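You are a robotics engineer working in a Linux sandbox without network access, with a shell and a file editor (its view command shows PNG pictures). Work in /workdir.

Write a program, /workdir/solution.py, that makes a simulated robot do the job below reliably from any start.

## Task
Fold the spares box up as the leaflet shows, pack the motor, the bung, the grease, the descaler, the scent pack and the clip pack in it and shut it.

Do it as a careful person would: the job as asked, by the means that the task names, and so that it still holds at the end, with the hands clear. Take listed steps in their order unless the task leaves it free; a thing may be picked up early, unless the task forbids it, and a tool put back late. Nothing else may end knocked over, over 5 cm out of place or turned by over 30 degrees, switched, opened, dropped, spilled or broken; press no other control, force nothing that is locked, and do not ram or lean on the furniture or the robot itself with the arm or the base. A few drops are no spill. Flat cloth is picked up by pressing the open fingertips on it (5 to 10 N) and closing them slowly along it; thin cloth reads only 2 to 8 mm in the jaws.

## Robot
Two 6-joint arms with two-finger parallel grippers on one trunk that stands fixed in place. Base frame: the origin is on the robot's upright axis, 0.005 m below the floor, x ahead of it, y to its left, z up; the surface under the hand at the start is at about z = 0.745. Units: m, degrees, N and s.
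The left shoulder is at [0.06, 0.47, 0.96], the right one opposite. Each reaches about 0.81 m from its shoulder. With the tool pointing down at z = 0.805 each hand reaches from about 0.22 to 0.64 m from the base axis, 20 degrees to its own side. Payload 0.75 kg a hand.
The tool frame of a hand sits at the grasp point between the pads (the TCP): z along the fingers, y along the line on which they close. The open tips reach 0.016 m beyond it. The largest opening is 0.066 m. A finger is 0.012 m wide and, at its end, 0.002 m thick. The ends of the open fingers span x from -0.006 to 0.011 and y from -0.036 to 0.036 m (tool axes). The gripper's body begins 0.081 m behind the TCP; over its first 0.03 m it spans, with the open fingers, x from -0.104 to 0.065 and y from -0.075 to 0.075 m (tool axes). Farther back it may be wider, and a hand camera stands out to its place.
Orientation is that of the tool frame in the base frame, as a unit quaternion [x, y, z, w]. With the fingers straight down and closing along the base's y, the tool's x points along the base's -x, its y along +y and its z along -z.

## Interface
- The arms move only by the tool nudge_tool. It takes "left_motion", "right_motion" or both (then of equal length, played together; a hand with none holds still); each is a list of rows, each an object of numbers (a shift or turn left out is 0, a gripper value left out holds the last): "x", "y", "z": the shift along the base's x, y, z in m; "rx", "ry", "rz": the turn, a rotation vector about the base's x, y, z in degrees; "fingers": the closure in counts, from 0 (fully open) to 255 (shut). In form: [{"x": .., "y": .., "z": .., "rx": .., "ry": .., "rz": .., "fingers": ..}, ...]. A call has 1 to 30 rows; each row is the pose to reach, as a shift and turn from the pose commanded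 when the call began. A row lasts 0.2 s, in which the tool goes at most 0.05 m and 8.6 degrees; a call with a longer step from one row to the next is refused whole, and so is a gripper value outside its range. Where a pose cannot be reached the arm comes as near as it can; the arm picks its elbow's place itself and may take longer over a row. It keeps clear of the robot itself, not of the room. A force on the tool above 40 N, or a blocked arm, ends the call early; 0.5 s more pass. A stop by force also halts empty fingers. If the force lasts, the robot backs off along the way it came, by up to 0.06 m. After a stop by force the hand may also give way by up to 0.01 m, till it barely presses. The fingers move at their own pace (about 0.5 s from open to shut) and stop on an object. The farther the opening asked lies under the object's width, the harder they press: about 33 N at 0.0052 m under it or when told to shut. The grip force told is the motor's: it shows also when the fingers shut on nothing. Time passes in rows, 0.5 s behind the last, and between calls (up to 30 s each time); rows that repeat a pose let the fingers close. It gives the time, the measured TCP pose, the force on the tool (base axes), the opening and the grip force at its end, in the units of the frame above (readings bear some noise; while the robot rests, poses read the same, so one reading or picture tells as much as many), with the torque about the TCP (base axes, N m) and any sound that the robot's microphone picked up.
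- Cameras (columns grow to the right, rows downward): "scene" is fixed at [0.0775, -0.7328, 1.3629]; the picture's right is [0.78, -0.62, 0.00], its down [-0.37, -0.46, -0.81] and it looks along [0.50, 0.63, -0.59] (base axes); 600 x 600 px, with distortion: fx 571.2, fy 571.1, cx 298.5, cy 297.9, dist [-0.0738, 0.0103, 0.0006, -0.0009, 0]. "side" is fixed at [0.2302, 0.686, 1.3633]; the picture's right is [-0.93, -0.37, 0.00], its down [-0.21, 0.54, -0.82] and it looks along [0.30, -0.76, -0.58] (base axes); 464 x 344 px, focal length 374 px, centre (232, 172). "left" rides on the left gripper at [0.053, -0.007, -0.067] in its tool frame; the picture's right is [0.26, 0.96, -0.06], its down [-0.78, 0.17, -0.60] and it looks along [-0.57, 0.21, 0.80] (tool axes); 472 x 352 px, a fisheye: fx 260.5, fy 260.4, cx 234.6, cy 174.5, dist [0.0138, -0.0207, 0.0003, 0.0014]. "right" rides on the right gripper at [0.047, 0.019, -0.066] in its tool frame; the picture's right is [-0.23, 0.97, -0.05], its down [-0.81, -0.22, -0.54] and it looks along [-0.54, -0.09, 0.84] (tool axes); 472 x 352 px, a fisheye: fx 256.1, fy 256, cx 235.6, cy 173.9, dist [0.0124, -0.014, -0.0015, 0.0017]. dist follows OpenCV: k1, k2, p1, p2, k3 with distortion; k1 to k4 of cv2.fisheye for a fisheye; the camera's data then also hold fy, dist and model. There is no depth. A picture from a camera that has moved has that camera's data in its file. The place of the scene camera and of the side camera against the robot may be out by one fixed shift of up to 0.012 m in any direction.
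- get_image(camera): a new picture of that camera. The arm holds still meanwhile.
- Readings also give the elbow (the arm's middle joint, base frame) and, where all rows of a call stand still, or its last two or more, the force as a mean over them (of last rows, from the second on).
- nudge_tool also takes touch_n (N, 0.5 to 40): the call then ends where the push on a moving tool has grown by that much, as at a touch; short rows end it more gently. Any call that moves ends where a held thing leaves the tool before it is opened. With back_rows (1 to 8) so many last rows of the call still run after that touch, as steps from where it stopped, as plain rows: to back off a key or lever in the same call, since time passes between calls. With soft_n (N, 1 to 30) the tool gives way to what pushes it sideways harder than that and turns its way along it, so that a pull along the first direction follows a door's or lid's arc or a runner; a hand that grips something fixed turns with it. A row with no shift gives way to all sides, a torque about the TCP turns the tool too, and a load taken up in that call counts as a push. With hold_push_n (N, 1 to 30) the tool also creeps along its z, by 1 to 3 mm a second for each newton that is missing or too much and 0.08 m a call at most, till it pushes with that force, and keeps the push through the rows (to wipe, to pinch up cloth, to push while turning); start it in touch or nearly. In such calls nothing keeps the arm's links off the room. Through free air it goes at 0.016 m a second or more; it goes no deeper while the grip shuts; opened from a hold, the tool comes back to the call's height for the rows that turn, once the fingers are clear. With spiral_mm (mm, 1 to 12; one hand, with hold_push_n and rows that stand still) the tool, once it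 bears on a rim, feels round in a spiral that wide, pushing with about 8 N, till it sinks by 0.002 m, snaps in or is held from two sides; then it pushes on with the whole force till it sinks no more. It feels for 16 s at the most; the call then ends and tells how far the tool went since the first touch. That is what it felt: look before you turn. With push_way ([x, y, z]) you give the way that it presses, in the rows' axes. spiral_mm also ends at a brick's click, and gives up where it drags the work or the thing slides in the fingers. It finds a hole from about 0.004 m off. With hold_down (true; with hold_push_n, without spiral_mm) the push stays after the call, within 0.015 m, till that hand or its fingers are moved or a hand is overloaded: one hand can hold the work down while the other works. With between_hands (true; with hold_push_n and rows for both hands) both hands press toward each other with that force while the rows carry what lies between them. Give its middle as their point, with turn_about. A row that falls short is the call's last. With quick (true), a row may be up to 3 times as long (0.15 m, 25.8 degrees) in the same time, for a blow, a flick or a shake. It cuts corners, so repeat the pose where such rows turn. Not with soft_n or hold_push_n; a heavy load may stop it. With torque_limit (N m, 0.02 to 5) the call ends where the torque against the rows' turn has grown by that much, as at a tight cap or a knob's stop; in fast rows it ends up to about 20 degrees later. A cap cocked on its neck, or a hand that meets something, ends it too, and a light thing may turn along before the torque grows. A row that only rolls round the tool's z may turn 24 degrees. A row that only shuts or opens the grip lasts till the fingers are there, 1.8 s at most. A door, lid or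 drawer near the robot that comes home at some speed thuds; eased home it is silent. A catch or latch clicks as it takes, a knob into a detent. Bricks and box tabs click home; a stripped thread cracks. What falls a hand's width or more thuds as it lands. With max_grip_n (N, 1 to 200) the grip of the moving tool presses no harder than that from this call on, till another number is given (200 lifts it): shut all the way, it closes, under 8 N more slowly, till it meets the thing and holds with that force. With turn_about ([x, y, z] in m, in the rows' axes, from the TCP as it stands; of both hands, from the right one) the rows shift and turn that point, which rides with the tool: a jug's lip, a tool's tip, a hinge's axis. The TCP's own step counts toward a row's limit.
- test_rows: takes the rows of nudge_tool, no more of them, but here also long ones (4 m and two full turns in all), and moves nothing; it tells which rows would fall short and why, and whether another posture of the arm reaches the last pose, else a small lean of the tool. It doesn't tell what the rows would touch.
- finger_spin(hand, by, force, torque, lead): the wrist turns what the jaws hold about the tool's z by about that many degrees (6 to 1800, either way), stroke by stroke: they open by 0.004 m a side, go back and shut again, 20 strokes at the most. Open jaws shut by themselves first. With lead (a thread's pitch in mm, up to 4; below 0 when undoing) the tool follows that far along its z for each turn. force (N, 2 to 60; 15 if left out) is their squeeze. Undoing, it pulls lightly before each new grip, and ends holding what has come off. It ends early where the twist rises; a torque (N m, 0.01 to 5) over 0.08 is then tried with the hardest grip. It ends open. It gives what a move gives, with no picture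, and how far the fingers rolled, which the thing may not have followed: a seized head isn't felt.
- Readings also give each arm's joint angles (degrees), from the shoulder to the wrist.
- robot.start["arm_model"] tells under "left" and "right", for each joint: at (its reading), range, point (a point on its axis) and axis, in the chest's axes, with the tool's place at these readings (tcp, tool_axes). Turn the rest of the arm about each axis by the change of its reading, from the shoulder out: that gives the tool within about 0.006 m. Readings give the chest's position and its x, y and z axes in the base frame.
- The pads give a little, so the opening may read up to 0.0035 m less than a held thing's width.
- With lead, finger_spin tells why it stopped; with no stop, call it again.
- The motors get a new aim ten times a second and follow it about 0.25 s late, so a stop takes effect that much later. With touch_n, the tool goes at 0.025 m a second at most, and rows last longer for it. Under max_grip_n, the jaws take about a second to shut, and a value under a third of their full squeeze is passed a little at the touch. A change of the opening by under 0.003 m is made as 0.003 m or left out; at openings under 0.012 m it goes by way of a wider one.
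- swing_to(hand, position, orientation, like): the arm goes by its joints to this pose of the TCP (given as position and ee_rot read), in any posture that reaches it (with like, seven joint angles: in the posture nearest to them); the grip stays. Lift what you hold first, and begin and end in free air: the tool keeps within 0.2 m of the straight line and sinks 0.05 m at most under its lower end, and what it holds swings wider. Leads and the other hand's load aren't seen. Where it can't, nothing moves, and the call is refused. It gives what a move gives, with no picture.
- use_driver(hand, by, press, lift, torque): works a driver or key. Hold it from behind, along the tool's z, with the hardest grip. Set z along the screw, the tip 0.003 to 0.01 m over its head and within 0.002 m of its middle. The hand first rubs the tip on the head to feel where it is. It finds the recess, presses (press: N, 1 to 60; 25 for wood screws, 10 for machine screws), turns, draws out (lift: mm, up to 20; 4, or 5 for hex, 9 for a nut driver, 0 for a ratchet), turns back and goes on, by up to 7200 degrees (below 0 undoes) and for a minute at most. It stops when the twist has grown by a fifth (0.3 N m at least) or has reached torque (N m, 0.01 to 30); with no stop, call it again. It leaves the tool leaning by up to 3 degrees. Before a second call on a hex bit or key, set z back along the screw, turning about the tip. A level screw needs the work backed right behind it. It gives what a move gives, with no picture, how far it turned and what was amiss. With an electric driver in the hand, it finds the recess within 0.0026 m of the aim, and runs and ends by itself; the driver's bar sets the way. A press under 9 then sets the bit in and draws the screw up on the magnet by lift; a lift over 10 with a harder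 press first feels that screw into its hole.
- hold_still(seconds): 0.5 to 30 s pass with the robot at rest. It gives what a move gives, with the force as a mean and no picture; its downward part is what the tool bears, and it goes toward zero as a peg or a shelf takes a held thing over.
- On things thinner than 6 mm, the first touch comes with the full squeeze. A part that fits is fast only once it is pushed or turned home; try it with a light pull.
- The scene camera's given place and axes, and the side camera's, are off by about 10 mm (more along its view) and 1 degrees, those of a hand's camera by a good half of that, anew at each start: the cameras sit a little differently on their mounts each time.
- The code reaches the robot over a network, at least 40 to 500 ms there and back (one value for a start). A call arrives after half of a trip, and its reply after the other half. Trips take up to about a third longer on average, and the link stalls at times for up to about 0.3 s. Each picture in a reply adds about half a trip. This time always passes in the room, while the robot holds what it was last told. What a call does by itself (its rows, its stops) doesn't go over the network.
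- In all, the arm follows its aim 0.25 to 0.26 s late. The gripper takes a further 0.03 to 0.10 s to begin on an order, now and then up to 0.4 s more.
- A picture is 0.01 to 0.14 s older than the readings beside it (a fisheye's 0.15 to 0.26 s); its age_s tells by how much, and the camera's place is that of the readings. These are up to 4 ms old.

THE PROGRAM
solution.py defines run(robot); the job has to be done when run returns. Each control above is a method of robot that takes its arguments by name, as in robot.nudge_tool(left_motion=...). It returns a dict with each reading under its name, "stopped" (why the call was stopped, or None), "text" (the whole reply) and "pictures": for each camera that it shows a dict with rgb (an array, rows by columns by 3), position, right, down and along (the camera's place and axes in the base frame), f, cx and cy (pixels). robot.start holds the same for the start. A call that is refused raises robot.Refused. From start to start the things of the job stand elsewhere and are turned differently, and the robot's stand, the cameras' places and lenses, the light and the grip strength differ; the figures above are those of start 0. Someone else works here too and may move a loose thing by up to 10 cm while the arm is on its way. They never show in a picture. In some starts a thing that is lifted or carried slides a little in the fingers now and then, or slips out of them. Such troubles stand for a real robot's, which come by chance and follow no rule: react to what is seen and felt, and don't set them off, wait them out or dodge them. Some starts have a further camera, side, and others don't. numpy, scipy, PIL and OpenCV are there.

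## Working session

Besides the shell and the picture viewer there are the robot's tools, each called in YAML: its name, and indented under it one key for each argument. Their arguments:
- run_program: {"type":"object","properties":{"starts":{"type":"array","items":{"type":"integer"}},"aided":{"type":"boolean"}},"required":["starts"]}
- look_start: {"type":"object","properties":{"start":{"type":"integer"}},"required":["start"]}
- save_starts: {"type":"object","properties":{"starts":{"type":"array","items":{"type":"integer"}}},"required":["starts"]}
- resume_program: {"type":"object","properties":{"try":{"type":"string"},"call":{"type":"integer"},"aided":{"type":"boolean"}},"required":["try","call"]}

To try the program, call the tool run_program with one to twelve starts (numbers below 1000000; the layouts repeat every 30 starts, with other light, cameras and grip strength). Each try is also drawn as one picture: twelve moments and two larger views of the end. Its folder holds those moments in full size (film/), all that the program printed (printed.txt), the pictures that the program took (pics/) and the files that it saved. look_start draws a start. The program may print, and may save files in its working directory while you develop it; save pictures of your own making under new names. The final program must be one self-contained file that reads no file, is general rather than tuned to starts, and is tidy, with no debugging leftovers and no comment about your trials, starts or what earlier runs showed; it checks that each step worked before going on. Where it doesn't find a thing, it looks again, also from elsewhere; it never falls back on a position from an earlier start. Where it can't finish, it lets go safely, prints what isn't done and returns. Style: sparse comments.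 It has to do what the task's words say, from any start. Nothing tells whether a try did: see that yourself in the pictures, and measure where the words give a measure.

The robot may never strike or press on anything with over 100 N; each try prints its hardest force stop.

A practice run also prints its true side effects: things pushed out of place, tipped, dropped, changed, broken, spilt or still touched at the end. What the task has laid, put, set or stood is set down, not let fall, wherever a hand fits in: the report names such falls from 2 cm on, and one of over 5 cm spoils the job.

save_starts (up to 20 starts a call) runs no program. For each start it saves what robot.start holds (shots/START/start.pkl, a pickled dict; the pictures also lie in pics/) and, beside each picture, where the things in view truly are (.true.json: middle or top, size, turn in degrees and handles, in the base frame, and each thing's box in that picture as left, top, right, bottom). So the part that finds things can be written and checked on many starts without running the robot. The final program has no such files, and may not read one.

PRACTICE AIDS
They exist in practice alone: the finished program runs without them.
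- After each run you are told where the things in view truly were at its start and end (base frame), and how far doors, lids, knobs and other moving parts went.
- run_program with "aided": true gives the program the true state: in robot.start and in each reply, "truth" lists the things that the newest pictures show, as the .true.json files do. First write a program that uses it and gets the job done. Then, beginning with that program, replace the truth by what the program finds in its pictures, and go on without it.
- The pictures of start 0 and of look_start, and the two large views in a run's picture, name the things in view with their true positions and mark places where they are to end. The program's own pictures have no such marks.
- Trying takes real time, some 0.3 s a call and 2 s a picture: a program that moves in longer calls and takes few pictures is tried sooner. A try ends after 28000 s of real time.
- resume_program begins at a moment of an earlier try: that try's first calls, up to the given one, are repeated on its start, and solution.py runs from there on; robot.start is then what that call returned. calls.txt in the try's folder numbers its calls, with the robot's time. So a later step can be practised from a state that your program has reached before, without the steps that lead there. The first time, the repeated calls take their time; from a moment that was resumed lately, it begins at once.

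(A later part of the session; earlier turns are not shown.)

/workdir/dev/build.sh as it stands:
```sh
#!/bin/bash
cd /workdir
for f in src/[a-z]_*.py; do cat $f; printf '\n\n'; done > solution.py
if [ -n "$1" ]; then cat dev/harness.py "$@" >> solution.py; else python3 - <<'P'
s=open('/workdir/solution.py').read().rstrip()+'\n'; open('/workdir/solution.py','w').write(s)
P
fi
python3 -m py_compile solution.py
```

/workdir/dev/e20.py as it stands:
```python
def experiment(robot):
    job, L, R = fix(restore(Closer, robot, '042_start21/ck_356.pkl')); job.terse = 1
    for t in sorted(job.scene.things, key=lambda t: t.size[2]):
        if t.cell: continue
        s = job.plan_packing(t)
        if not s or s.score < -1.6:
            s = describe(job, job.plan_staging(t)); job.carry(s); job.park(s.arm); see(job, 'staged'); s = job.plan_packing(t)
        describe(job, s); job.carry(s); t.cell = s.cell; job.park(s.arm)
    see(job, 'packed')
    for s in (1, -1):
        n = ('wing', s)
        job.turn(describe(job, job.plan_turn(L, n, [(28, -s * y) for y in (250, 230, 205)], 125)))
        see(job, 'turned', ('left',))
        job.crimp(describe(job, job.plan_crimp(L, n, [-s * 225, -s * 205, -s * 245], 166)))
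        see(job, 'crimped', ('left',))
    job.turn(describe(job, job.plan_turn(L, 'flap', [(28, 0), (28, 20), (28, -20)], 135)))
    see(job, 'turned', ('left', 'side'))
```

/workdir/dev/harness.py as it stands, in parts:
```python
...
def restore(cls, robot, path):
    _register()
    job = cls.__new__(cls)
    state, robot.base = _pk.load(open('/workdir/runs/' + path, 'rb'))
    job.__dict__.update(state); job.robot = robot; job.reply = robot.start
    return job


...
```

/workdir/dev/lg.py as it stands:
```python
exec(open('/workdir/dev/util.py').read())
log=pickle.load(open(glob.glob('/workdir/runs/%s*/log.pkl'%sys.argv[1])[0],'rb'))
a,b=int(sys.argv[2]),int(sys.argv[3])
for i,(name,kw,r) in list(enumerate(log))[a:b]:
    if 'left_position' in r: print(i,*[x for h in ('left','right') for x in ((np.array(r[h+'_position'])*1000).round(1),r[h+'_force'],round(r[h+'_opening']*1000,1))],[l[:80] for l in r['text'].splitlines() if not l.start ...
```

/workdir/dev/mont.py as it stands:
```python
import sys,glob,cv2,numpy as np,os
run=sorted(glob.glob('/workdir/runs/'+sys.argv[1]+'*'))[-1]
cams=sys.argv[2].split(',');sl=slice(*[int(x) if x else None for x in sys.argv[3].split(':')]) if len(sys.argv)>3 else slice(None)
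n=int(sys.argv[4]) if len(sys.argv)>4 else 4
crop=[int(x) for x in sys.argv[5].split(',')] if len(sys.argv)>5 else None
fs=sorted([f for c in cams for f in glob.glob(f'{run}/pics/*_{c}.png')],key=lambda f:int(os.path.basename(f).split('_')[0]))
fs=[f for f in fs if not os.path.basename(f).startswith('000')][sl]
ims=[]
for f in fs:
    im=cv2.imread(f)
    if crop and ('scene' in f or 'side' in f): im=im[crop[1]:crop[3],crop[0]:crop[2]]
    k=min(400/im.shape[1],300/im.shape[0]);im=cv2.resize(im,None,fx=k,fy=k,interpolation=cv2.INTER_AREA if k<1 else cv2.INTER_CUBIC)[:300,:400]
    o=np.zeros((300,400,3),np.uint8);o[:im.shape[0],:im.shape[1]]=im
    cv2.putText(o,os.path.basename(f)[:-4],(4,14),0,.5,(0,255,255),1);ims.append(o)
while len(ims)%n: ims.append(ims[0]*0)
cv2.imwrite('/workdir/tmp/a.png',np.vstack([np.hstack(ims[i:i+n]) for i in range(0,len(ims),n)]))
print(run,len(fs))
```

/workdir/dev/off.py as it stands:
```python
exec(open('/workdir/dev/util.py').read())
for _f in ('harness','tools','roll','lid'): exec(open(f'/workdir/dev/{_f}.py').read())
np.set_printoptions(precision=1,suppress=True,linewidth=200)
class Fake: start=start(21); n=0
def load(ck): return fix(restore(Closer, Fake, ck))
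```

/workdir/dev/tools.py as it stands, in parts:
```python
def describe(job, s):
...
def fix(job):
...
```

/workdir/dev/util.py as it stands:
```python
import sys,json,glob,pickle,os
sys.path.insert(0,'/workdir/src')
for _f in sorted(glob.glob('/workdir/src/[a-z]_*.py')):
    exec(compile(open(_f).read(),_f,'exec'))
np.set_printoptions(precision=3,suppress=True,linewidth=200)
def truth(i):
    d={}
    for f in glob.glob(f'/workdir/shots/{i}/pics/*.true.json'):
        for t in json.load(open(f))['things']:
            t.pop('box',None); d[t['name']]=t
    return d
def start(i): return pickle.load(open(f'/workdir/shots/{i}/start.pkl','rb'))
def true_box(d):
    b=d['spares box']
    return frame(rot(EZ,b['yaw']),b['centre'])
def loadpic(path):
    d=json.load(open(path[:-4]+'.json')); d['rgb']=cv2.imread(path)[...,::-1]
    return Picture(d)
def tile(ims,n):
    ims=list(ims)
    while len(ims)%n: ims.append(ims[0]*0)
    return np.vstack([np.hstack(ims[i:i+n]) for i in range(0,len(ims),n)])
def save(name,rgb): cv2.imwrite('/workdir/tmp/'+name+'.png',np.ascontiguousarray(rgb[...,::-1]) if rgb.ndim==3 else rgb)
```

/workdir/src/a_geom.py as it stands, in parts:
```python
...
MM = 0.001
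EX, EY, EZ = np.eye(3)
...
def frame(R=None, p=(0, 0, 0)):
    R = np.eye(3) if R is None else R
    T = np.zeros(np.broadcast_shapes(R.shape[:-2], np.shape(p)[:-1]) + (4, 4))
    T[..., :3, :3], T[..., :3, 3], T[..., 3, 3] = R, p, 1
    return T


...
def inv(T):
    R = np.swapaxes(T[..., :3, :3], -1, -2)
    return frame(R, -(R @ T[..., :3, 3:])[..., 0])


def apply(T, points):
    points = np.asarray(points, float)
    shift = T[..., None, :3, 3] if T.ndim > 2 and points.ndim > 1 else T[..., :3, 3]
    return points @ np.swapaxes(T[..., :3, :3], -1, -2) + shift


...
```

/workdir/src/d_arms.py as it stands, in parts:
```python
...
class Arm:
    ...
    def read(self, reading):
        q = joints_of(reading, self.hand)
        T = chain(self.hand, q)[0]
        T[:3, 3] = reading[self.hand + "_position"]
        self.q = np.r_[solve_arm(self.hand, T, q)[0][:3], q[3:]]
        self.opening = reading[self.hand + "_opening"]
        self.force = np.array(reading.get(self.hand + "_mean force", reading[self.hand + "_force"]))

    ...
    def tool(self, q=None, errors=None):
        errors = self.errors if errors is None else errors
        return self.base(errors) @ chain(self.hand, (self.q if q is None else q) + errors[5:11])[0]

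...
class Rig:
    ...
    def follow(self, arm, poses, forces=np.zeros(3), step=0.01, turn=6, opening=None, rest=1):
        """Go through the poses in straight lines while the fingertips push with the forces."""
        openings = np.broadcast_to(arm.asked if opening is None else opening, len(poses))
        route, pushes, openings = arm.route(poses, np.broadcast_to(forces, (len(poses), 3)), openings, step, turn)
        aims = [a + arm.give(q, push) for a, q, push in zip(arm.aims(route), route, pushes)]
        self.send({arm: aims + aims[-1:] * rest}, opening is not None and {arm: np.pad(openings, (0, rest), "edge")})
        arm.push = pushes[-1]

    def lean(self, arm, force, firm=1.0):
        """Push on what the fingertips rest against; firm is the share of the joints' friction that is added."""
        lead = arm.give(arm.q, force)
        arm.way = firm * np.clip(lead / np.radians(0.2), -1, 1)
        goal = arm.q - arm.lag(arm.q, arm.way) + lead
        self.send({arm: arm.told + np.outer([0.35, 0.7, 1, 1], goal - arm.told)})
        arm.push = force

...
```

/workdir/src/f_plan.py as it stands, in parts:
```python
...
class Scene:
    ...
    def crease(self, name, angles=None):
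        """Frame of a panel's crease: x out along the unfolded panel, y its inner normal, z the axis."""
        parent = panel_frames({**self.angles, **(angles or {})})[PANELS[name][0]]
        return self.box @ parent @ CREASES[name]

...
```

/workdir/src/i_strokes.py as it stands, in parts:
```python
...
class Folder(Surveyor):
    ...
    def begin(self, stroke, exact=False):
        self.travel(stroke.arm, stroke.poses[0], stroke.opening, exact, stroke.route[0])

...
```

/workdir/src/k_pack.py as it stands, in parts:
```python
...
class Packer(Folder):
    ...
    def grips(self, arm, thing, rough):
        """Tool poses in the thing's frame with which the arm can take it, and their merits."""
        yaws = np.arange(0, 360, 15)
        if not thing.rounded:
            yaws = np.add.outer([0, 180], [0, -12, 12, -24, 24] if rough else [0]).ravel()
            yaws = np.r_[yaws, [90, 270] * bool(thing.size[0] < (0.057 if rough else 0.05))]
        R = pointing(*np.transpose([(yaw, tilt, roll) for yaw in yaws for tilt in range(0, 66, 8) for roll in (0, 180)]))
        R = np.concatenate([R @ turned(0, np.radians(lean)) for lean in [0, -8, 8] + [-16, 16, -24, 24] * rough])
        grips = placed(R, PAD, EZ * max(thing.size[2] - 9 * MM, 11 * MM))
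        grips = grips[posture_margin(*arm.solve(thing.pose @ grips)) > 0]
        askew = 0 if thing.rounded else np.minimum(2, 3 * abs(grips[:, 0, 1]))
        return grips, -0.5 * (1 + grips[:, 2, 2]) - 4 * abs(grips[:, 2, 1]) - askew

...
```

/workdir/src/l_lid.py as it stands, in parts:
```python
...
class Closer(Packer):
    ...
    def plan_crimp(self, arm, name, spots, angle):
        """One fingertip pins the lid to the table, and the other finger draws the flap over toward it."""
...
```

resume_program:
  try: "042_start21"
  call: 356
  aided: true

```text
start 21: the program ran to its end; ended at 1153 s after 90 calls; force stops 0; side effects: spare plug was dropped, not set down; bung was let fall 18 cm into its place; picture: runs/043_start21/film.png
truly, at the start (base frame, m): spares box middle [0.398, 0.012, 0.747], turned -2.0 degrees; motor middle [0.555, 0.48, 0.76], turned 17.0 degrees; spares box inside top [0.398, 0.013, 0.748], turned -2.0 degrees; bung middle [0.4, 0.423, 0.756], turned 64.0 degrees; grease middle [0.532, -0.232, 0.756], turned 166.0 degrees; descaler middle [0.581, 0.314, 0.757], turned 69.0 degrees; scent pack middle [0.711, -0.208, 0.758], turned 161.0 degrees; clip pack middle [0.424, -0.312, 0.754], turned -153.0 degrees; spares box wall top middle [0.392, -0.124, 0.747], turned to -0.0 degrees (shut 90.0, open 0.0); spares box front wall middle [0.393, -0.096, 0.747], turned to -0.0 degrees (shut 90.0, open 0.0); spares box left front ear middle [0.277, -0.091, 0.747], turned to -0.0 degrees (shut 90.0, open 0.0); spares box inner wall middle [0.391, -0.153, 0.747], turned to -0.0 degrees (shut 90.0, open 0.0); spares box left side middle [0.28, 0.016, 0.747], turned to -0.0 degrees (shut 90.0, open 0.0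); spares box left back ear middle [0.285, 0.123, 0.747], turned to 0.0 degrees (shut 90.0, open 0.0); spares box left lid wing middle [0.299, 0.228, 0.747], turned to 0.0 degrees (shut 90.0, open 0.0); spares box right front ear middle [0.51, -0.1, 0.747], turned to -0.0 degrees (shut 90.0, open 0.0)
truly, at the end (base frame, m): spares box middle [0.406, 0.017, 0.747], turned 0.0 degrees; motor middle [0.555, 0.48, 0.76], turned 17.0 degrees; spares box inside top [0.406, 0.019, 0.748], turned 0.0 degrees; bung middle [0.399, 0.07, 0.759], turned -149.0 degrees; grease middle [0.357, -0.007, 0.759], turned -167.0 degrees; descaler middle [0.581, 0.314, 0.757], turned 69.0 degrees; scent pack middle [0.46, 0.068, 0.761], turned 86.0 degrees; clip pack middle [0.41, -0.009, 0.757], turned -1.0 degrees; spares box right lid wing middle [0.515, 0.227, 0.766], turned to 0.1 degrees (shut 90.0, open 0.0); spares box right back ear middle [0.471, 0.097, 0.773], turned to 84.7 degrees (shut 90.0, open 0.0); spares box lid middle [0.408, 0.225, 0.765], turned to -2.9 degrees (shut 90.0, open 0.0); spares box back wall middle [0.407, 0.124, 0.751], turned to 10.0 degrees (shut 90.0, open 0.0); spares box lid flap middle [0.409, 0.321, 0.778], turned to 1.3 degrees (shut 90.0, open 0.0); spares box right side middle [0.498, 0.016, 0.772], turned to 89.2 degrees (shut 90.0, open 0.0); spares box left back ear middle [0.344, 0.095, 0.773], turned to 91.4 degrees (shut 90.0, open 0.0); spares box left lid wing middle [0.302, 0.229, 0.766], turned to 0.0 degrees (shut 90.0, open 0.0)
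truly, parts that move: spares box wall top turns from 90 (shut) to 0 (open) degrees: -0 at the start, -0 to 89.6 on the way, 88.5 at the end; spares box front wall turns from 90 (shut) to 0 (open) degrees: -0 at the start, -0 to 89.5 on the way, 89.4 at the end; spares box left front ear turns from 90 (shut) to 0 (open) degrees: -0 at the start, -0 to 89.6 on the way, 89.6 at the end; spares box inner wall turns from 90 (shut) to 0 (open) degrees: -0 at the start, -0 to 90.9 on the way, 90.7 at the end; spares box left side turns from 90 (shut) to 0 (open) degrees: -0 at the start, -0 to 89.2 on the way, 89.2 at the end; spares box left back ear turns from 90 (shut) to 0 (open) degrees: 0 at the start, 0 to 91.5 on the way, 91.4 at the end; spares box left lid wing turns from 90 (shut) to 0 (open) degrees: 0 at the start, 0 to 0 on the way, 0 at the end; spares box right front ear turns from 90 (shut) to 0 (open) degrees: -0 at the start, -0 to -0 on the way, -0 at the end
   plan left hold az 180 tilt 8 roll -90 open 66 score -1.20 [-51.8  40.   69.7] [-53.  45.  66.  -3.  77.  44.] [0. 0.]
holding descaler 0.0 [66. 42. 23.]
   plan right hold az 48 tilt 48 roll 0 open 66 score -2.59 [  87.7 -301.7   71.4] [ 11.  21. 128. -67. -29.  40.] [0. 0.]
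holding scent pack 34.9 [55. 34. 26.]
staged #389 box (([0.6,7.6,1.4]),1,0) Lflap=1
   plan right hold az 71 tilt 25 roll 163 open 66 score -1.86 [51.8 42.4 73.2] [ 50.  53.  51.  13.  50. 138.] [0. 0.]
holding scent pack 34.9 [55. 34. 26.]
   plan left hold az -30 tilt 24 roll 180 open 66 score -0.77 [ 53.1 -28.2  77.1] [-54.  48.  61.  15.  51. 154.] [0. 0.]
holding motor 0.0 [46. 46. 30.]
packed #425 box (([1.6,7.6,1.4]),1,0) Lflap=1
   plan left ('wing', 1) az -80 tilt 39 roll 32 open 36 score -1.12 [ 75.2 199.2 123.3] [-18.  25. 100. -46.  50. 131.] [0. 0.]
  turned 0 #430 box (([-0.4,5.6,1.4]),1,0) Bwall=35 Lflap=1 RBear=85
turned #434 box (([-0.4,5.6,1.4]),1,0) Bwall=35 Lflap=1 RBear=85
   plan left ('wing', 1) az -87 tilt 35 roll -177 open 66 score -0.77 [ 60.5 221.5   7.1] [-16.  39. 101. -50.  44. -59.] [0. 0.]
  pinned 66 #439 box (([-1.4,5.6,1.4]),2,0) Bwall=14 lid=-3 Lflap=1 RBear=85
  drawn 8 #441 box (([-0.4,5.6,1.4]),1,0) Bwall=9 lid=-3 Lflap=1 RBear=85
  flat 34 #444 box (([-1.4,5.6,1.4]),1,0) Bwall=10 lid=-3 Lflap=1 RBear=85
crimped #446 box (([-1.4,5.6,1.4]),2,0) Bwall=10 lid=-3 Lflap=1 RBear=85
   NO PLAN
Traceback (most recent call last):
  File "solution.py", line 1397, in run
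    experiment(r)
    ~~~~~~~~~~^^^
  File "solution.py", line 1582, in experiment
    job.turn(describe(job, job.plan_turn(L, n, [(28, -s * y) for y in (250, 230, 205)], 125)))
    ~~~~~~~~^^^^^^^^^^^^^^^^^^^^^^^^^^^^^^^^^^^^^^^^^^^^^^^^^^^^^^^^^^^^^^^^^^^^^^^^^^^^^^^^^^
  File "solution.py", line 1304, in turn
    arm, angles = stroke.arm, [state[stroke.name] for state in stroke.states]
                  ^^^^^^^^^^
AttributeError: 'NoneType' object has no attribute 'arm'

real time 139
```

```bash
cd /workdir; sed -n 322,340p runs/043_start21/calls.txt | cut -c1-200; echo; sed -n 322,340p runs/042_start21/calls.txt | cut -c1-200; python3 dev/lg.py 042 28 42 | cut -c1-100; python3 - <<'P'
import cv2,glob,json,numpy as np
out=[]
for f in glob.glob('/workdir/shots/*/pics/*.true.json'):
    for t in json.load(open(f))['things']:
        if t['name']=='bung' and 'box' in t:
            l,tp,r,b=t['box']; out.append((min(r-l,b-tp),f,t['box']))
out.sort(reverse=True); ims=[]
for s,f,(l,t,r,b) in out[:16]:
    im=cv2.copyMakeBorder(cv2.imread(f.replace('.true.json','.png')),60,60,60,60,0); c=((l+r)//2+60,(t+b)//2+60); h=int(max(r-l,b-t)*0.6)
    ims.append(cv2.resize(((im[c[1]-h:c[1]+h,c[0]-h:c[0]+h]/255)**0.6*255).astype(np.uint8),(150,150),interpolation=cv2.INTER_CUBIC))
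cv2.imwrite('/workdir/tmp/a.png',np.vstack([np.hstack(ims[:8]),np.hstack(ims[8:])]))
P
```

```text
322 829.2 s nudge_tool
323 830.7 s nudge_tool
324 832.1 s nudge_tool
325 833.5 s nudge_tool
326 835.8 s nudge_tool
327 838.6 s nudge_tool
328 840.4 s nudge_tool
329 848.0 s nudge_tool
330 849.8 s nudge_tool
331 851.3 s nudge_tool
332 852.7 s nudge_tool
333 854.2 s nudge_tool
334 856.7 s nudge_tool
335 858.4 s nudge_tool
336 860.6 s nudge_tool
337 866.3 s nudge_tool
338 866.8 s get_image
339 867.6 s get_image
340 874.6 s nudge_tool

322 829.2 s nudge_tool
323 830.7 s nudge_tool
324 832.1 s nudge_tool
325 833.5 s nudge_tool
326 835.8 s nudge_tool
327 838.6 s nudge_tool
328 840.4 s nudge_tool
329 847.5 s nudge_tool
330 849.4 s nudge_tool
331 850.8 s nudge_tool
332 852.2 s nudge_tool
333 853.8 s nudge_tool
334 856.3 s nudge_tool
335 858.0 s nudge_tool
336 860.2 s nudge_tool
337 865.9 s nudge_tool
338 866.4 s get_image
339 867.2 s get_image
340 874.1 s nudge_tool
28 [392.  425.1 810.2] [0.8, -0.6, 3.7] 65.9 [ 341.9 -409.6  979.6] [6.1, 1.4, 0.6] 42.8 
29 [390.9 424.  808.6] [-1.7, 0.8, 2.6] 65.9 [ 341.9 -409.6  979.6] [5.8, 3.0, 1.4] 42.8 
30 [390.4 422.  809.2] [-0.8, 1.9, -4.0] 65.9 [ 341.9 -409.6  979.6] [5.0, 1.1, 0.1] 42.8 
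31 [393.3 424.3 811.6] [6.6, -1.9, -2.6] 65.9 [ 341.9 -409.6  979.6] [5.7, 1.6, 0.4] 42.8 
32 [397.7 422.1 764.1] [-4.1, 2.3, 3.8] 65.9 [ 341.9 -409.6  979.6] [5.6, 1.9, 0.3] 42.8 
33 [398.8 421.3 764.3] [-3.4, 1.0, 2.8] 35.3 [ 341.9 -409.6  979.6] [6.2, 1.7, 0.9] 42.8 
34 [398.5 422.1 799.6] [0.4, 0.5, -5.1] 35.3 [ 341.9 -409.6  979.6] [6.2, 1.7, 1.3] 42.8 
35 [406.8  65.8 859.4] [-3.5, 3.5, 2.4] 35.3 [ 341.9 -409.6  979.6] [5.9, 1.9, 1.2] 42.8 
36 [410.5  61.7 825. ] [-3.7, 4.1, 1.5] 35.3 [ 341.8 -409.6  979.6] [4.7, 1.9, 0.1] 42.8 
37 [410.7  59.3 824.2] [-5.6, 8.2, 0.9] 35.3 [ 341.8 -409.6  979.6] [6.6, 1.2, 0.6] 42.8 
38 [408.7  56.4 830.3] [2.4, -1.3, -4.3] 35.3 [ 341.8 -409.6  979.6] [5.8, 1.3, 0.5] 42.8 
39 [410.5  53.8 830.7] [-5.2, 5.8, 0.5] 35.3 [ 341.8 -409.6  979.6] [6.5, 1.3, 1.7] 42.8 
40 [411.2  59.2 766.8] [1.1, -1.2, 2.4] 35.3 [ 341.8 -409.6  979.6] [5.7, 2.5, 0.1] 42.8 
41 [411.3  59.8 765.9] [-0.7, 1.0, 1.9] 42.5 [ 341.8 -409.6  979.6] [5.5, 1.8, -0.1] 42.8 
```

View /workdir/tmp/a.png

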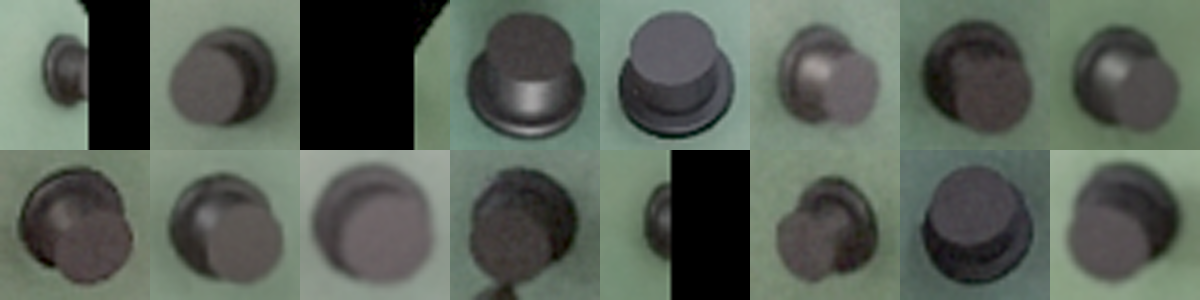

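```bash
cd /workdir; python3 - <<'P'
s=open('src/k_pack.py').read()
s=s.replace("EZ * max(thing.size[2] - 9 * MM, 11 * MM))","EZ * max(thing.size[2] - 9 * MM, (17 if thing.name == \"bung\" else 11) * MM))")
open('src/k_pack.py','w').write(s)
s=open('dev/e20.py').read()
s=s.replace("'042_start21/ck_356.pkl'","'042_start21/ck_304.pkl'")
open('dev/e20.py','w').write(s)
P
dev/build.sh dev/tools.py dev/roll.py dev/e20.py
```

```text
(no output)
```

resume_program:
  try: "042_start21"
  call: 304
  aided: true

```text
start 21: the program ran to its end; ended at 1183 s after 152 calls; force stops 0; side effects: none; picture: runs/044_start21/film.png
truly, at the start (base frame, m): spares box middle [0.398, 0.012, 0.747], turned -2.0 degrees; motor middle [0.555, 0.48, 0.76], turned 17.0 degrees; spares box inside top [0.398, 0.013, 0.748], turned -2.0 degrees; bung middle [0.4, 0.423, 0.756], turned 64.0 degrees; grease middle [0.532, -0.232, 0.756], turned 166.0 degrees; descaler middle [0.581, 0.314, 0.757], turned 69.0 degrees; scent pack middle [0.711, -0.208, 0.758], turned 161.0 degrees; clip pack middle [0.424, -0.312, 0.754], turned -153.0 degrees; spares box wall top middle [0.392, -0.124, 0.747], turned to -0.0 degrees (shut 90.0, open 0.0); spares box front wall middle [0.393, -0.096, 0.747], turned to -0.0 degrees (shut 90.0, open 0.0); spares box left front ear middle [0.277, -0.091, 0.747], turned to -0.0 degrees (shut 90.0, open 0.0); spares box inner wall middle [0.391, -0.153, 0.747], turned to -0.0 degrees (shut 90.0, open 0.0); spares box left side middle [0.28, 0.016, 0.747], turned to -0.0 degrees (shut 90.0, open 0.0); spares box left back ear middle [0.285, 0.123, 0.747], turned to 0.0 degrees (shut 90.0, open 0.0); spares box left lid wing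 middle [0.299, 0.228, 0.747], turned to 0.0 degrees (shut 90.0, open 0.0); spares box right front ear middle [0.51, -0.1, 0.747], turned to -0.0 degrees (shut 90.0, open 0.0)
truly, at the end (base frame, m): spares box middle [0.4, 0.011, 0.747], turned 4.0 degrees; motor middle [0.451, 0.054, 0.763], turned 34.0 degrees; spares box inside top [0.4, 0.012, 0.748], turned 4.0 degrees; bung middle [0.397, 0.058, 0.759], turned -172.0 degrees; grease middle [0.348, -0.02, 0.759], turned -175.0 degrees; descaler middle [0.452, -0.007, 0.76], turned -85.0 degrees; scent pack middle [0.346, 0.048, 0.761], turned 94.0 degrees; clip pack middle [0.395, -0.015, 0.757], turned 96.0 degrees; spares box right lid wing middle [0.479, 0.23, 0.765], turned to 67.1 degrees (shut 90.0, open 0.0); spares box right back ear middle [0.457, 0.095, 0.773], turned to 85.6 degrees (shut 90.0, open 0.0); spares box lid middle [0.385, 0.219, 0.747], turned to -0.3 degrees (shut 90.0, open 0.0); spares box back wall middle [0.392, 0.118, 0.747], turned to 0.2 degrees (shut 90.0, open 0.0); spares box right side middle [0.492, 0.017, 0.772], turned to 89.1 degrees (shut 90.0, open 0.0); spares box lid flap middle [0.378, 0.317, 0.747], turned to 1.3 degrees (shut 90.0, open 0.0); spares box left back ear middle [0.331, 0.083, 0.773], turned to 91.3 degrees (shut 90.0, open 0.0); spares box left lid wing middle [0.278, 0.215, 0.747], turned to 0.0 degrees (shut 90.0, open 0.0)
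truly, parts that move: spares box wall top turns from 90 (shut) to 0 (open) degrees: -0 at the start, -0 to 89.6 on the way, 88.5 at the end; spares box front wall turns from 90 (shut) to 0 (open) degrees: -0 at the start, -0 to 89.5 on the way, 89.4 at the end; spares box left front ear turns from 90 (shut) to 0 (open) degrees: -0 at the start, -0 to 89.6 on the way, 89.6 at the end; spares box inner wall turns from 90 (shut) to 0 (open) degrees: -0 at the start, -0 to 90.9 on the way, 90.7 at the end; spares box left side turns from 90 (shut) to 0 (open) degrees: -0 at the start, -0 to 89.2 on the way, 89.2 at the end; spares box left back ear turns from 90 (shut) to 0 (open) degrees: 0 at the start, 0 to 91.5 on the way, 91.3 at the end; spares box left lid wing turns from 90 (shut) to 0 (open) degrees: 0 at the start, 0 to 0 on the way, 0 at the end; spares box right front ear turns from 90 (shut) to 0 (open) degrees: -0 at the start, -0 to -0 on the way, -0 at the end
] [ -51.   46.   62.    4.   74. -151.] [0. 0.]
holding bung 26.3 [38. 38. 22.]
   plan right hold az -0 tilt 0 roll 180 open 66 score -0.76 [-51.  -27.   68.6] [  57.   45.   64.    2.   69. -122.] [0. 0.]
holding grease 42.099999999999994 [44. 44. 22.]
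   plan left hold az -27 tilt 8 roll 180 open 66 score -0.35 [ 84.9 352.9  66.5] [ -13.   26.  102.    0.   47. -159.] [0. 0.]
holding descaler 41.4 [66. 42. 23.]
staged #368 box (([-1.4,4.6,1.4]),1,0) Bwall=36 Lflap=1
   plan left hold az -63 tilt 18 roll -154 open 66 score -1.98 [ 51.8 -28.6  69.9] [ -50.   53.   52.   -2.   60. -134.] [0. 0.]
holding descaler 42.8 [66. 42. 23.]
   plan right hold az 48 tilt 48 roll 0 open 66 score -2.59 [  87.7 -302.7   71.4] [ 11.  21. 128. -67. -29.  40.] [0. 0.]
holding scent pack 34.6 [55. 34. 26.]
staged #402 box (([1.6,5.6,1.4]),1,0) Bwall=35 Lflap=1
   plan right hold az 109 tilt 25 roll -163 open 66 score -1.37 [-51.8  42.4  73.2] [ 53.  47.  64.  27.  54. 131.] [0. 0.]
holding scent pack 34.9 [55. 34. 26.]
   plan left hold az -15 tilt 11 roll 45 open 66 score -1.21 [52.1 39.7 76.7] [-49.  48.  59.  10.  66.  13.] [0. 0.]
holding motor 46.1 [46. 46. 30.]
packed #436 box (([-0.4,5.6,1.4]),1,0) Bwall=35 Lflap=1
   plan left ('wing', 1) az -81 tilt 42 roll 31 open 36 score -1.13 [ 75.2 205.3 117.1] [-17.  26. 101. -51.  50. 137.] [0. 0.]
  turned 2 #441 box (([-1.4,7.6,1.4]),0,0) Bwall=34 lid=1 Lflap=1 RBear=86 RLwing=114
turned #445 box (([-1.4,7.6,1.4]),0,0) Bwall=34 Lflap=1 RBear=86 RLwing=58
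   plan left ('wing', 1) az -87 tilt 35 roll -177 open 66 score -0.75 [ 49.4 241.5   9.8] [-14.  37. 104. -50.  45. -55.] [0. 0.]
  pinned 66 #450 box (([-0.4,5.6,1.4]),1,0) Lflap=1 RBear=86 RLwing=58
  drawn 22 #452 box (([-0.4,4.6,1.4]),2,0) Lflap=1 RBear=86 RLwing=118
  flat 34 #454 box (([-4.4,0.6,1.4]),6,0) Lflap=1 RBear=86 RLwing=72
crimped #456 box (([-5.4,0.6,1.4]),7,0) Lflap=1 RBear=86 RLwing=67
   NO PLAN
Traceback (most recent call last):
  File "solution.py", line 1397, in run
    experiment(r)
    ~~~~~~~~~~^^^
  File "solution.py", line 1582, in experiment
    job.turn(describe(job, job.plan_turn(L, n, [(28, -s * y) for y in (250, 230, 205)], 125)))
    ~~~~~~~~^^^^^^^^^^^^^^^^^^^^^^^^^^^^^^^^^^^^^^^^^^^^^^^^^^^^^^^^^^^^^^^^^^^^^^^^^^^^^^^^^^
  File "solution.py", line 1304, in turn
    arm, angles = stroke.arm, [state[stroke.name] for state in stroke.states]
                  ^^^^^^^^^^
AttributeError: 'NoneType' object has no attribute 'arm'

real time 290
```

```bash
cd /workdir; python3 dev/mont.py 044 left -6: 3; python3 - <<'P'
exec(open('/workdir/dev/off.py').read())
job,L,R=load('044_start21/ck_445.pkl'); n=('wing',1)
st=job.plan_crimp(L,n,[-225,-205,-245],166); H=job.scene.crease(n,{'back':0,'lid':0})
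tips=lambda T,w:[ (apply(inv(H)@T,[3*MM,s*w/2,16*MM])/MM) for s in (-1,1)]
for T,w,s in zip(st.poses,st.openings,st.states): print(round(s[n]),tips(T,w),round(w/MM))
for c in (450,452,454):
    job,L,R=load('044_start21/ck_%d.pkl'%c); print(c,tips(L.tool(),L.opening),L.force,np.degrees(L.told-L.q))
P
```

```text
/workdir/runs/044_start21 6
58 [array([  32. ,  138.6, -180.8]), array([ -34. ,  138.6, -180.8])] 66
58 [array([  32. ,   92.8, -211.2]), array([ -34. ,   92.8, -211.2])] 66
58 [array([  32. ,   51.3, -232.5]), array([ -34. ,   51.3, -232.5])] 66
58 [array([  32. ,    5.4, -240.9]), array([ -34. ,    5.4, -240.9])] 66
80 [array([  14.6,   15.8, -240.9]), array([ -34.6,    5.3, -240.9])] 50
100 [array([   3.3,   23.9, -240.9]), array([ -35.3,    5.1, -240.9])] 43
122 [array([ -10.9,   22.2, -240.9]), array([ -35.7,    4.8, -240.9])] 30
142 [array([ -17.7,   17.4, -240.9]), array([ -35.7,    4.8, -240.9])] 22
154 [array([ -19.4,   13.6, -240.9]), array([ -42.5,    7. , -240.9])] 24
166 [array([ -20.6,    9.6, -240.9]), array([ -54.6,    8.4, -240.9])] 34
450 [array([  32.2,    4.7, -243.8]), array([ -33.7,    5.3, -243.3])] [-6.2  1.3 10.2] [-0.  -0.2 -0.   0.4 -0.6  0. ]
452 [array([ -10.7,   18.4, -245.4]), array([ -28.7,    5.6, -245.2])] [ 5.4 -0.1 11.3] [-0.6  0.2  1.1  0.7 -0.6 -0.1]
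454 [array([ -14.9,    7.1, -246.6]), array([ -49.1,    5.7, -245.9])] [-3.5  0.7  5.5] [-0.3 -0.3 -0.2  0.1  0.5  0.2]
```

View /workdir/tmp/a.png

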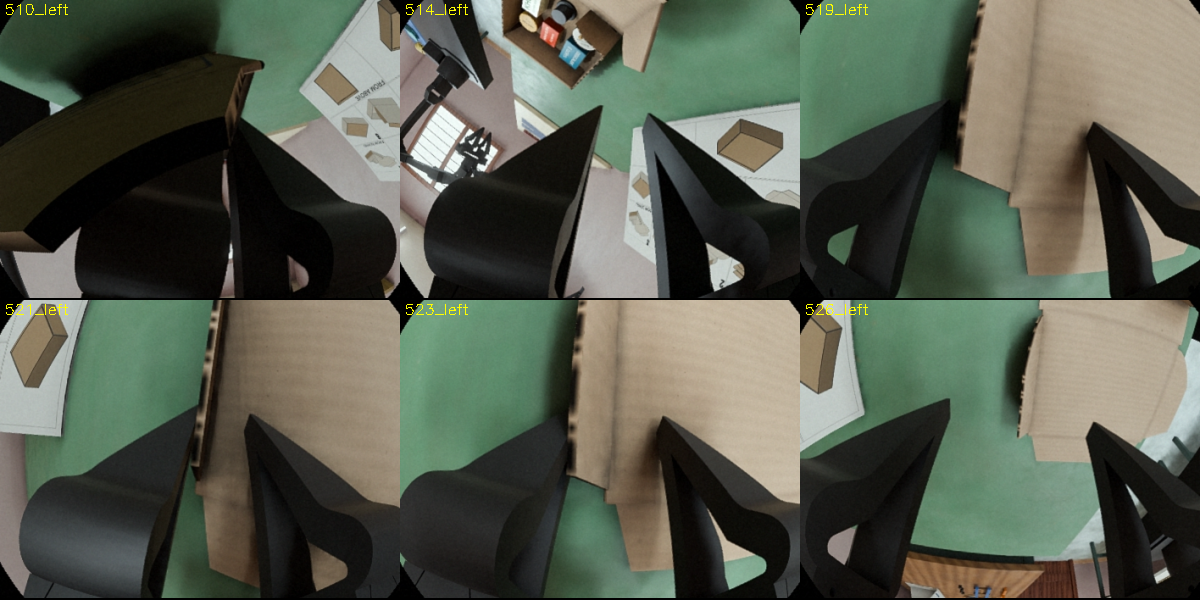

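```bash
cd /workdir; cat > dev/e21.py <<'P'
def experiment(robot):
    job, L, R = fix(restore(Closer, robot, '044_start21/ck_445.pkl')); job.terse = 1
    n = ('wing', 1); arm = L
    st = describe(job, job.plan_crimp(L, n, [-225, -205, -245], 166)); poses = st.poses
    H = job.scene.crease(n, {'back': 0, 'lid': 0})
    tips = lambda: str([(apply(inv(H) @ L.tool(), [3 * MM, s * L.opening / 2, 16 * MM]) / MM)[:2] for s in (-1, 1)]).replace('array', '') + ' %.0fN' % job.reply['left_gripper_force']
    job.begin(st)
    job.follow(arm, poses[1:4], np.outer([0, -0.5, -2], EZ), rest=0)
    job.lean(arm, -16 * EZ, 0.5)
    job.follow(arm, poses[4:7], -16 * EZ, step=0.004, turn=3, opening=st.openings[4:7])
    job.probe(tips())
    for w in (25, 20, 15, 11, 7):
        T = poses[6] @ frame(None, EY * (st.openings[6] - w * MM) / 2)
        job.follow(arm, [T], -16 * EZ, step=0.001, opening=w * MM, rest=3)
        job.probe(tips())
    job.follow(arm, [poses[6], poses[5], poses[4], poses[3], frame(None, EZ * 0.06) @ poses[3]], np.outer([-12, -10, -6, 0, 0], EZ), opening=[*st.openings[6:2:-1], 0.066])
    job.probe('free')
P
dev/build.sh dev/tools.py dev/roll.py dev/e21.py
```

```text
(no output)
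```

resume_program:
  try: "044_start21"
  call: 445
  aided: true

```text
start 21: the program ran to its end; ended at 1194 s after 18 calls; force stops 0; side effects: none; picture: runs/045_start21/film.png
truly, at the start (base frame, m): spares box middle [0.398, 0.012, 0.747], turned -2.0 degrees; motor middle [0.555, 0.48, 0.76], turned 17.0 degrees; spares box inside top [0.398, 0.013, 0.748], turned -2.0 degrees; bung middle [0.4, 0.423, 0.756], turned 64.0 degrees; grease middle [0.532, -0.232, 0.756], turned 166.0 degrees; descaler middle [0.581, 0.314, 0.757], turned 69.0 degrees; scent pack middle [0.711, -0.208, 0.758], turned 161.0 degrees; clip pack middle [0.424, -0.312, 0.754], turned -153.0 degrees; spares box wall top middle [0.392, -0.124, 0.747], turned to -0.0 degrees (shut 90.0, open 0.0); spares box front wall middle [0.393, -0.096, 0.747], turned to -0.0 degrees (shut 90.0, open 0.0); spares box left front ear middle [0.277, -0.091, 0.747], turned to -0.0 degrees (shut 90.0, open 0.0); spares box inner wall middle [0.391, -0.153, 0.747], turned to -0.0 degrees (shut 90.0, open 0.0); spares box left side middle [0.28, 0.016, 0.747], turned to -0.0 degrees (shut 90.0, open 0.0); spares box left back ear middle [0.285, 0.123, 0.747], turned to 0.0 degrees (shut 90.0, open 0.0); spares box left lid wing middle [0.299, 0.228, 0.747], turned to 0.0 degrees (shut 90.0, open 0.0); spares box right front ear middle [0.51, -0.1, 0.747], turned to -0.0 degrees (shut 90.0, open 0.0)
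truly, at the end (base frame, m): spares box middle [0.405, 0.018, 0.747], turned -1.0 degrees; motor middle [0.458, 0.056, 0.763], turned 29.0 degrees; spares box inside top [0.405, 0.019, 0.748], turned -1.0 degrees; bung middle [0.407, 0.065, 0.759], turned 180.0 degrees; grease middle [0.352, -0.008, 0.759], turned 180.0 degrees; descaler middle [0.455, -0.006, 0.76], turned -91.0 degrees; scent pack middle [0.355, 0.057, 0.761], turned 88.0 degrees; clip pack middle [0.397, -0.008, 0.757], turned 90.0 degrees; spares box right lid wing middle [0.496, 0.228, 0.767], turned to 93.7 degrees (shut 90.0, open 0.0); spares box lid middle [0.41, 0.227, 0.747], turned to -0.3 degrees (shut 90.0, open 0.0); spares box lid flap middle [0.413, 0.324, 0.747], turned to 1.3 degrees (shut 90.0, open 0.0); spares box right back ear middle [0.47, 0.096, 0.773], turned to 85.7 degrees (shut 90.0, open 0.0); spares box back wall middle [0.408, 0.125, 0.747], turned to 0.2 degrees (shut 90.0, open 0.0); spares box left lid wing middle [0.304, 0.233, 0.747], turned to 0.0 degrees (shut 90.0, open 0.0); spares box left back ear middle [0.344, 0.097, 0.773], turned to 91.4 degrees (shut 90.0, open 0.0); spares box right side middle [0.497, 0.015, 0.772], turned to 89.1 degrees (shut 90.0, open 0.0)
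truly, parts that move: spares box wall top turns from 90 (shut) to 0 (open) degrees: -0 at the start, -0 to 88.5 on the way, 88.5 at the end; spares box front wall turns from 90 (shut) to 0 (open) degrees: -0 at the start, -0 to 89.4 on the way, 89.4 at the end; spares box left front ear turns from 90 (shut) to 0 (open) degrees: -0 at the start, -0 to -0 on the way, -0 at the end; spares box inner wall turns from 90 (shut) to 0 (open) degrees: -0 at the start, -0 to 90.7 on the way, 90.7 at the end; spares box left side turns from 90 (shut) to 0 (open) degrees: -0 at the start, -0 to 89.2 on the way, 89.2 at the end; spares box left back ear turns from 90 (shut) to 0 (open) degrees: 0 at the start, 0 to 91.5 on the way, 91.4 at the end; spares box left lid wing turns from 90 (shut) to 0 (open) degrees: 0 at the start, 0 to 0 on the way, 0 at the end; spares box right front ear turns from 90 (shut) to 0 (open) degrees: -0 at the start, -0 to -0 on the way, -0 at the end
   plan left ('wing', 1) az -87 tilt 35 roll -177 open 66 score -0.75 [ 49.4 241.5   9.8] [-14.  37. 104. -50.  45. -55.] [0. 0.]
  [([-9.1, 21.9]), ([-32.7,   5.5])] 0N 29 #451 box (([-0.4,7.6,1.4]),1,0) Lflap=1 RBear=86 RLwing=119
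  [([-12.5,  20. ]), ([-32.9,   5.8])] 0N 25 #453 box (([-0.4,7.6,1.4]),1,0) Lflap=1 RBear=86 RLwing=126
  [([-16.6,  16.4]), ([-32.2,   5.4])] 0N 19 #455 box (([-0.4,7.6,1.4]),1,0) Lflap=1 RBear=86 RLwing=141
  [([-19.8,  14.1]), ([-31.9,   5.6])] 0N 15 #457 box (([-0.4,7.6,1.4]),1,0) Lflap=1 RBear=86 RLwing=152
  [([-21.7,  12.3]), ([-31.4,   5.5])] 9N 12 #459 box (([-0.4,7.6,1.4]),1,0) Lflap=1 RBear=86 RLwing=158
  [([-21.6,  12.6]), ([-30.6,   6.1])] 25N 11 #461 box (([-0.4,7.6,1.4]),1,0) Lflap=1 RBear=86 RLwing=157
  free 66 #463 box (([-0.4,7.6,1.4]),2,0) Lflap=1 RBear=86 RLwing=94
real time 47
```

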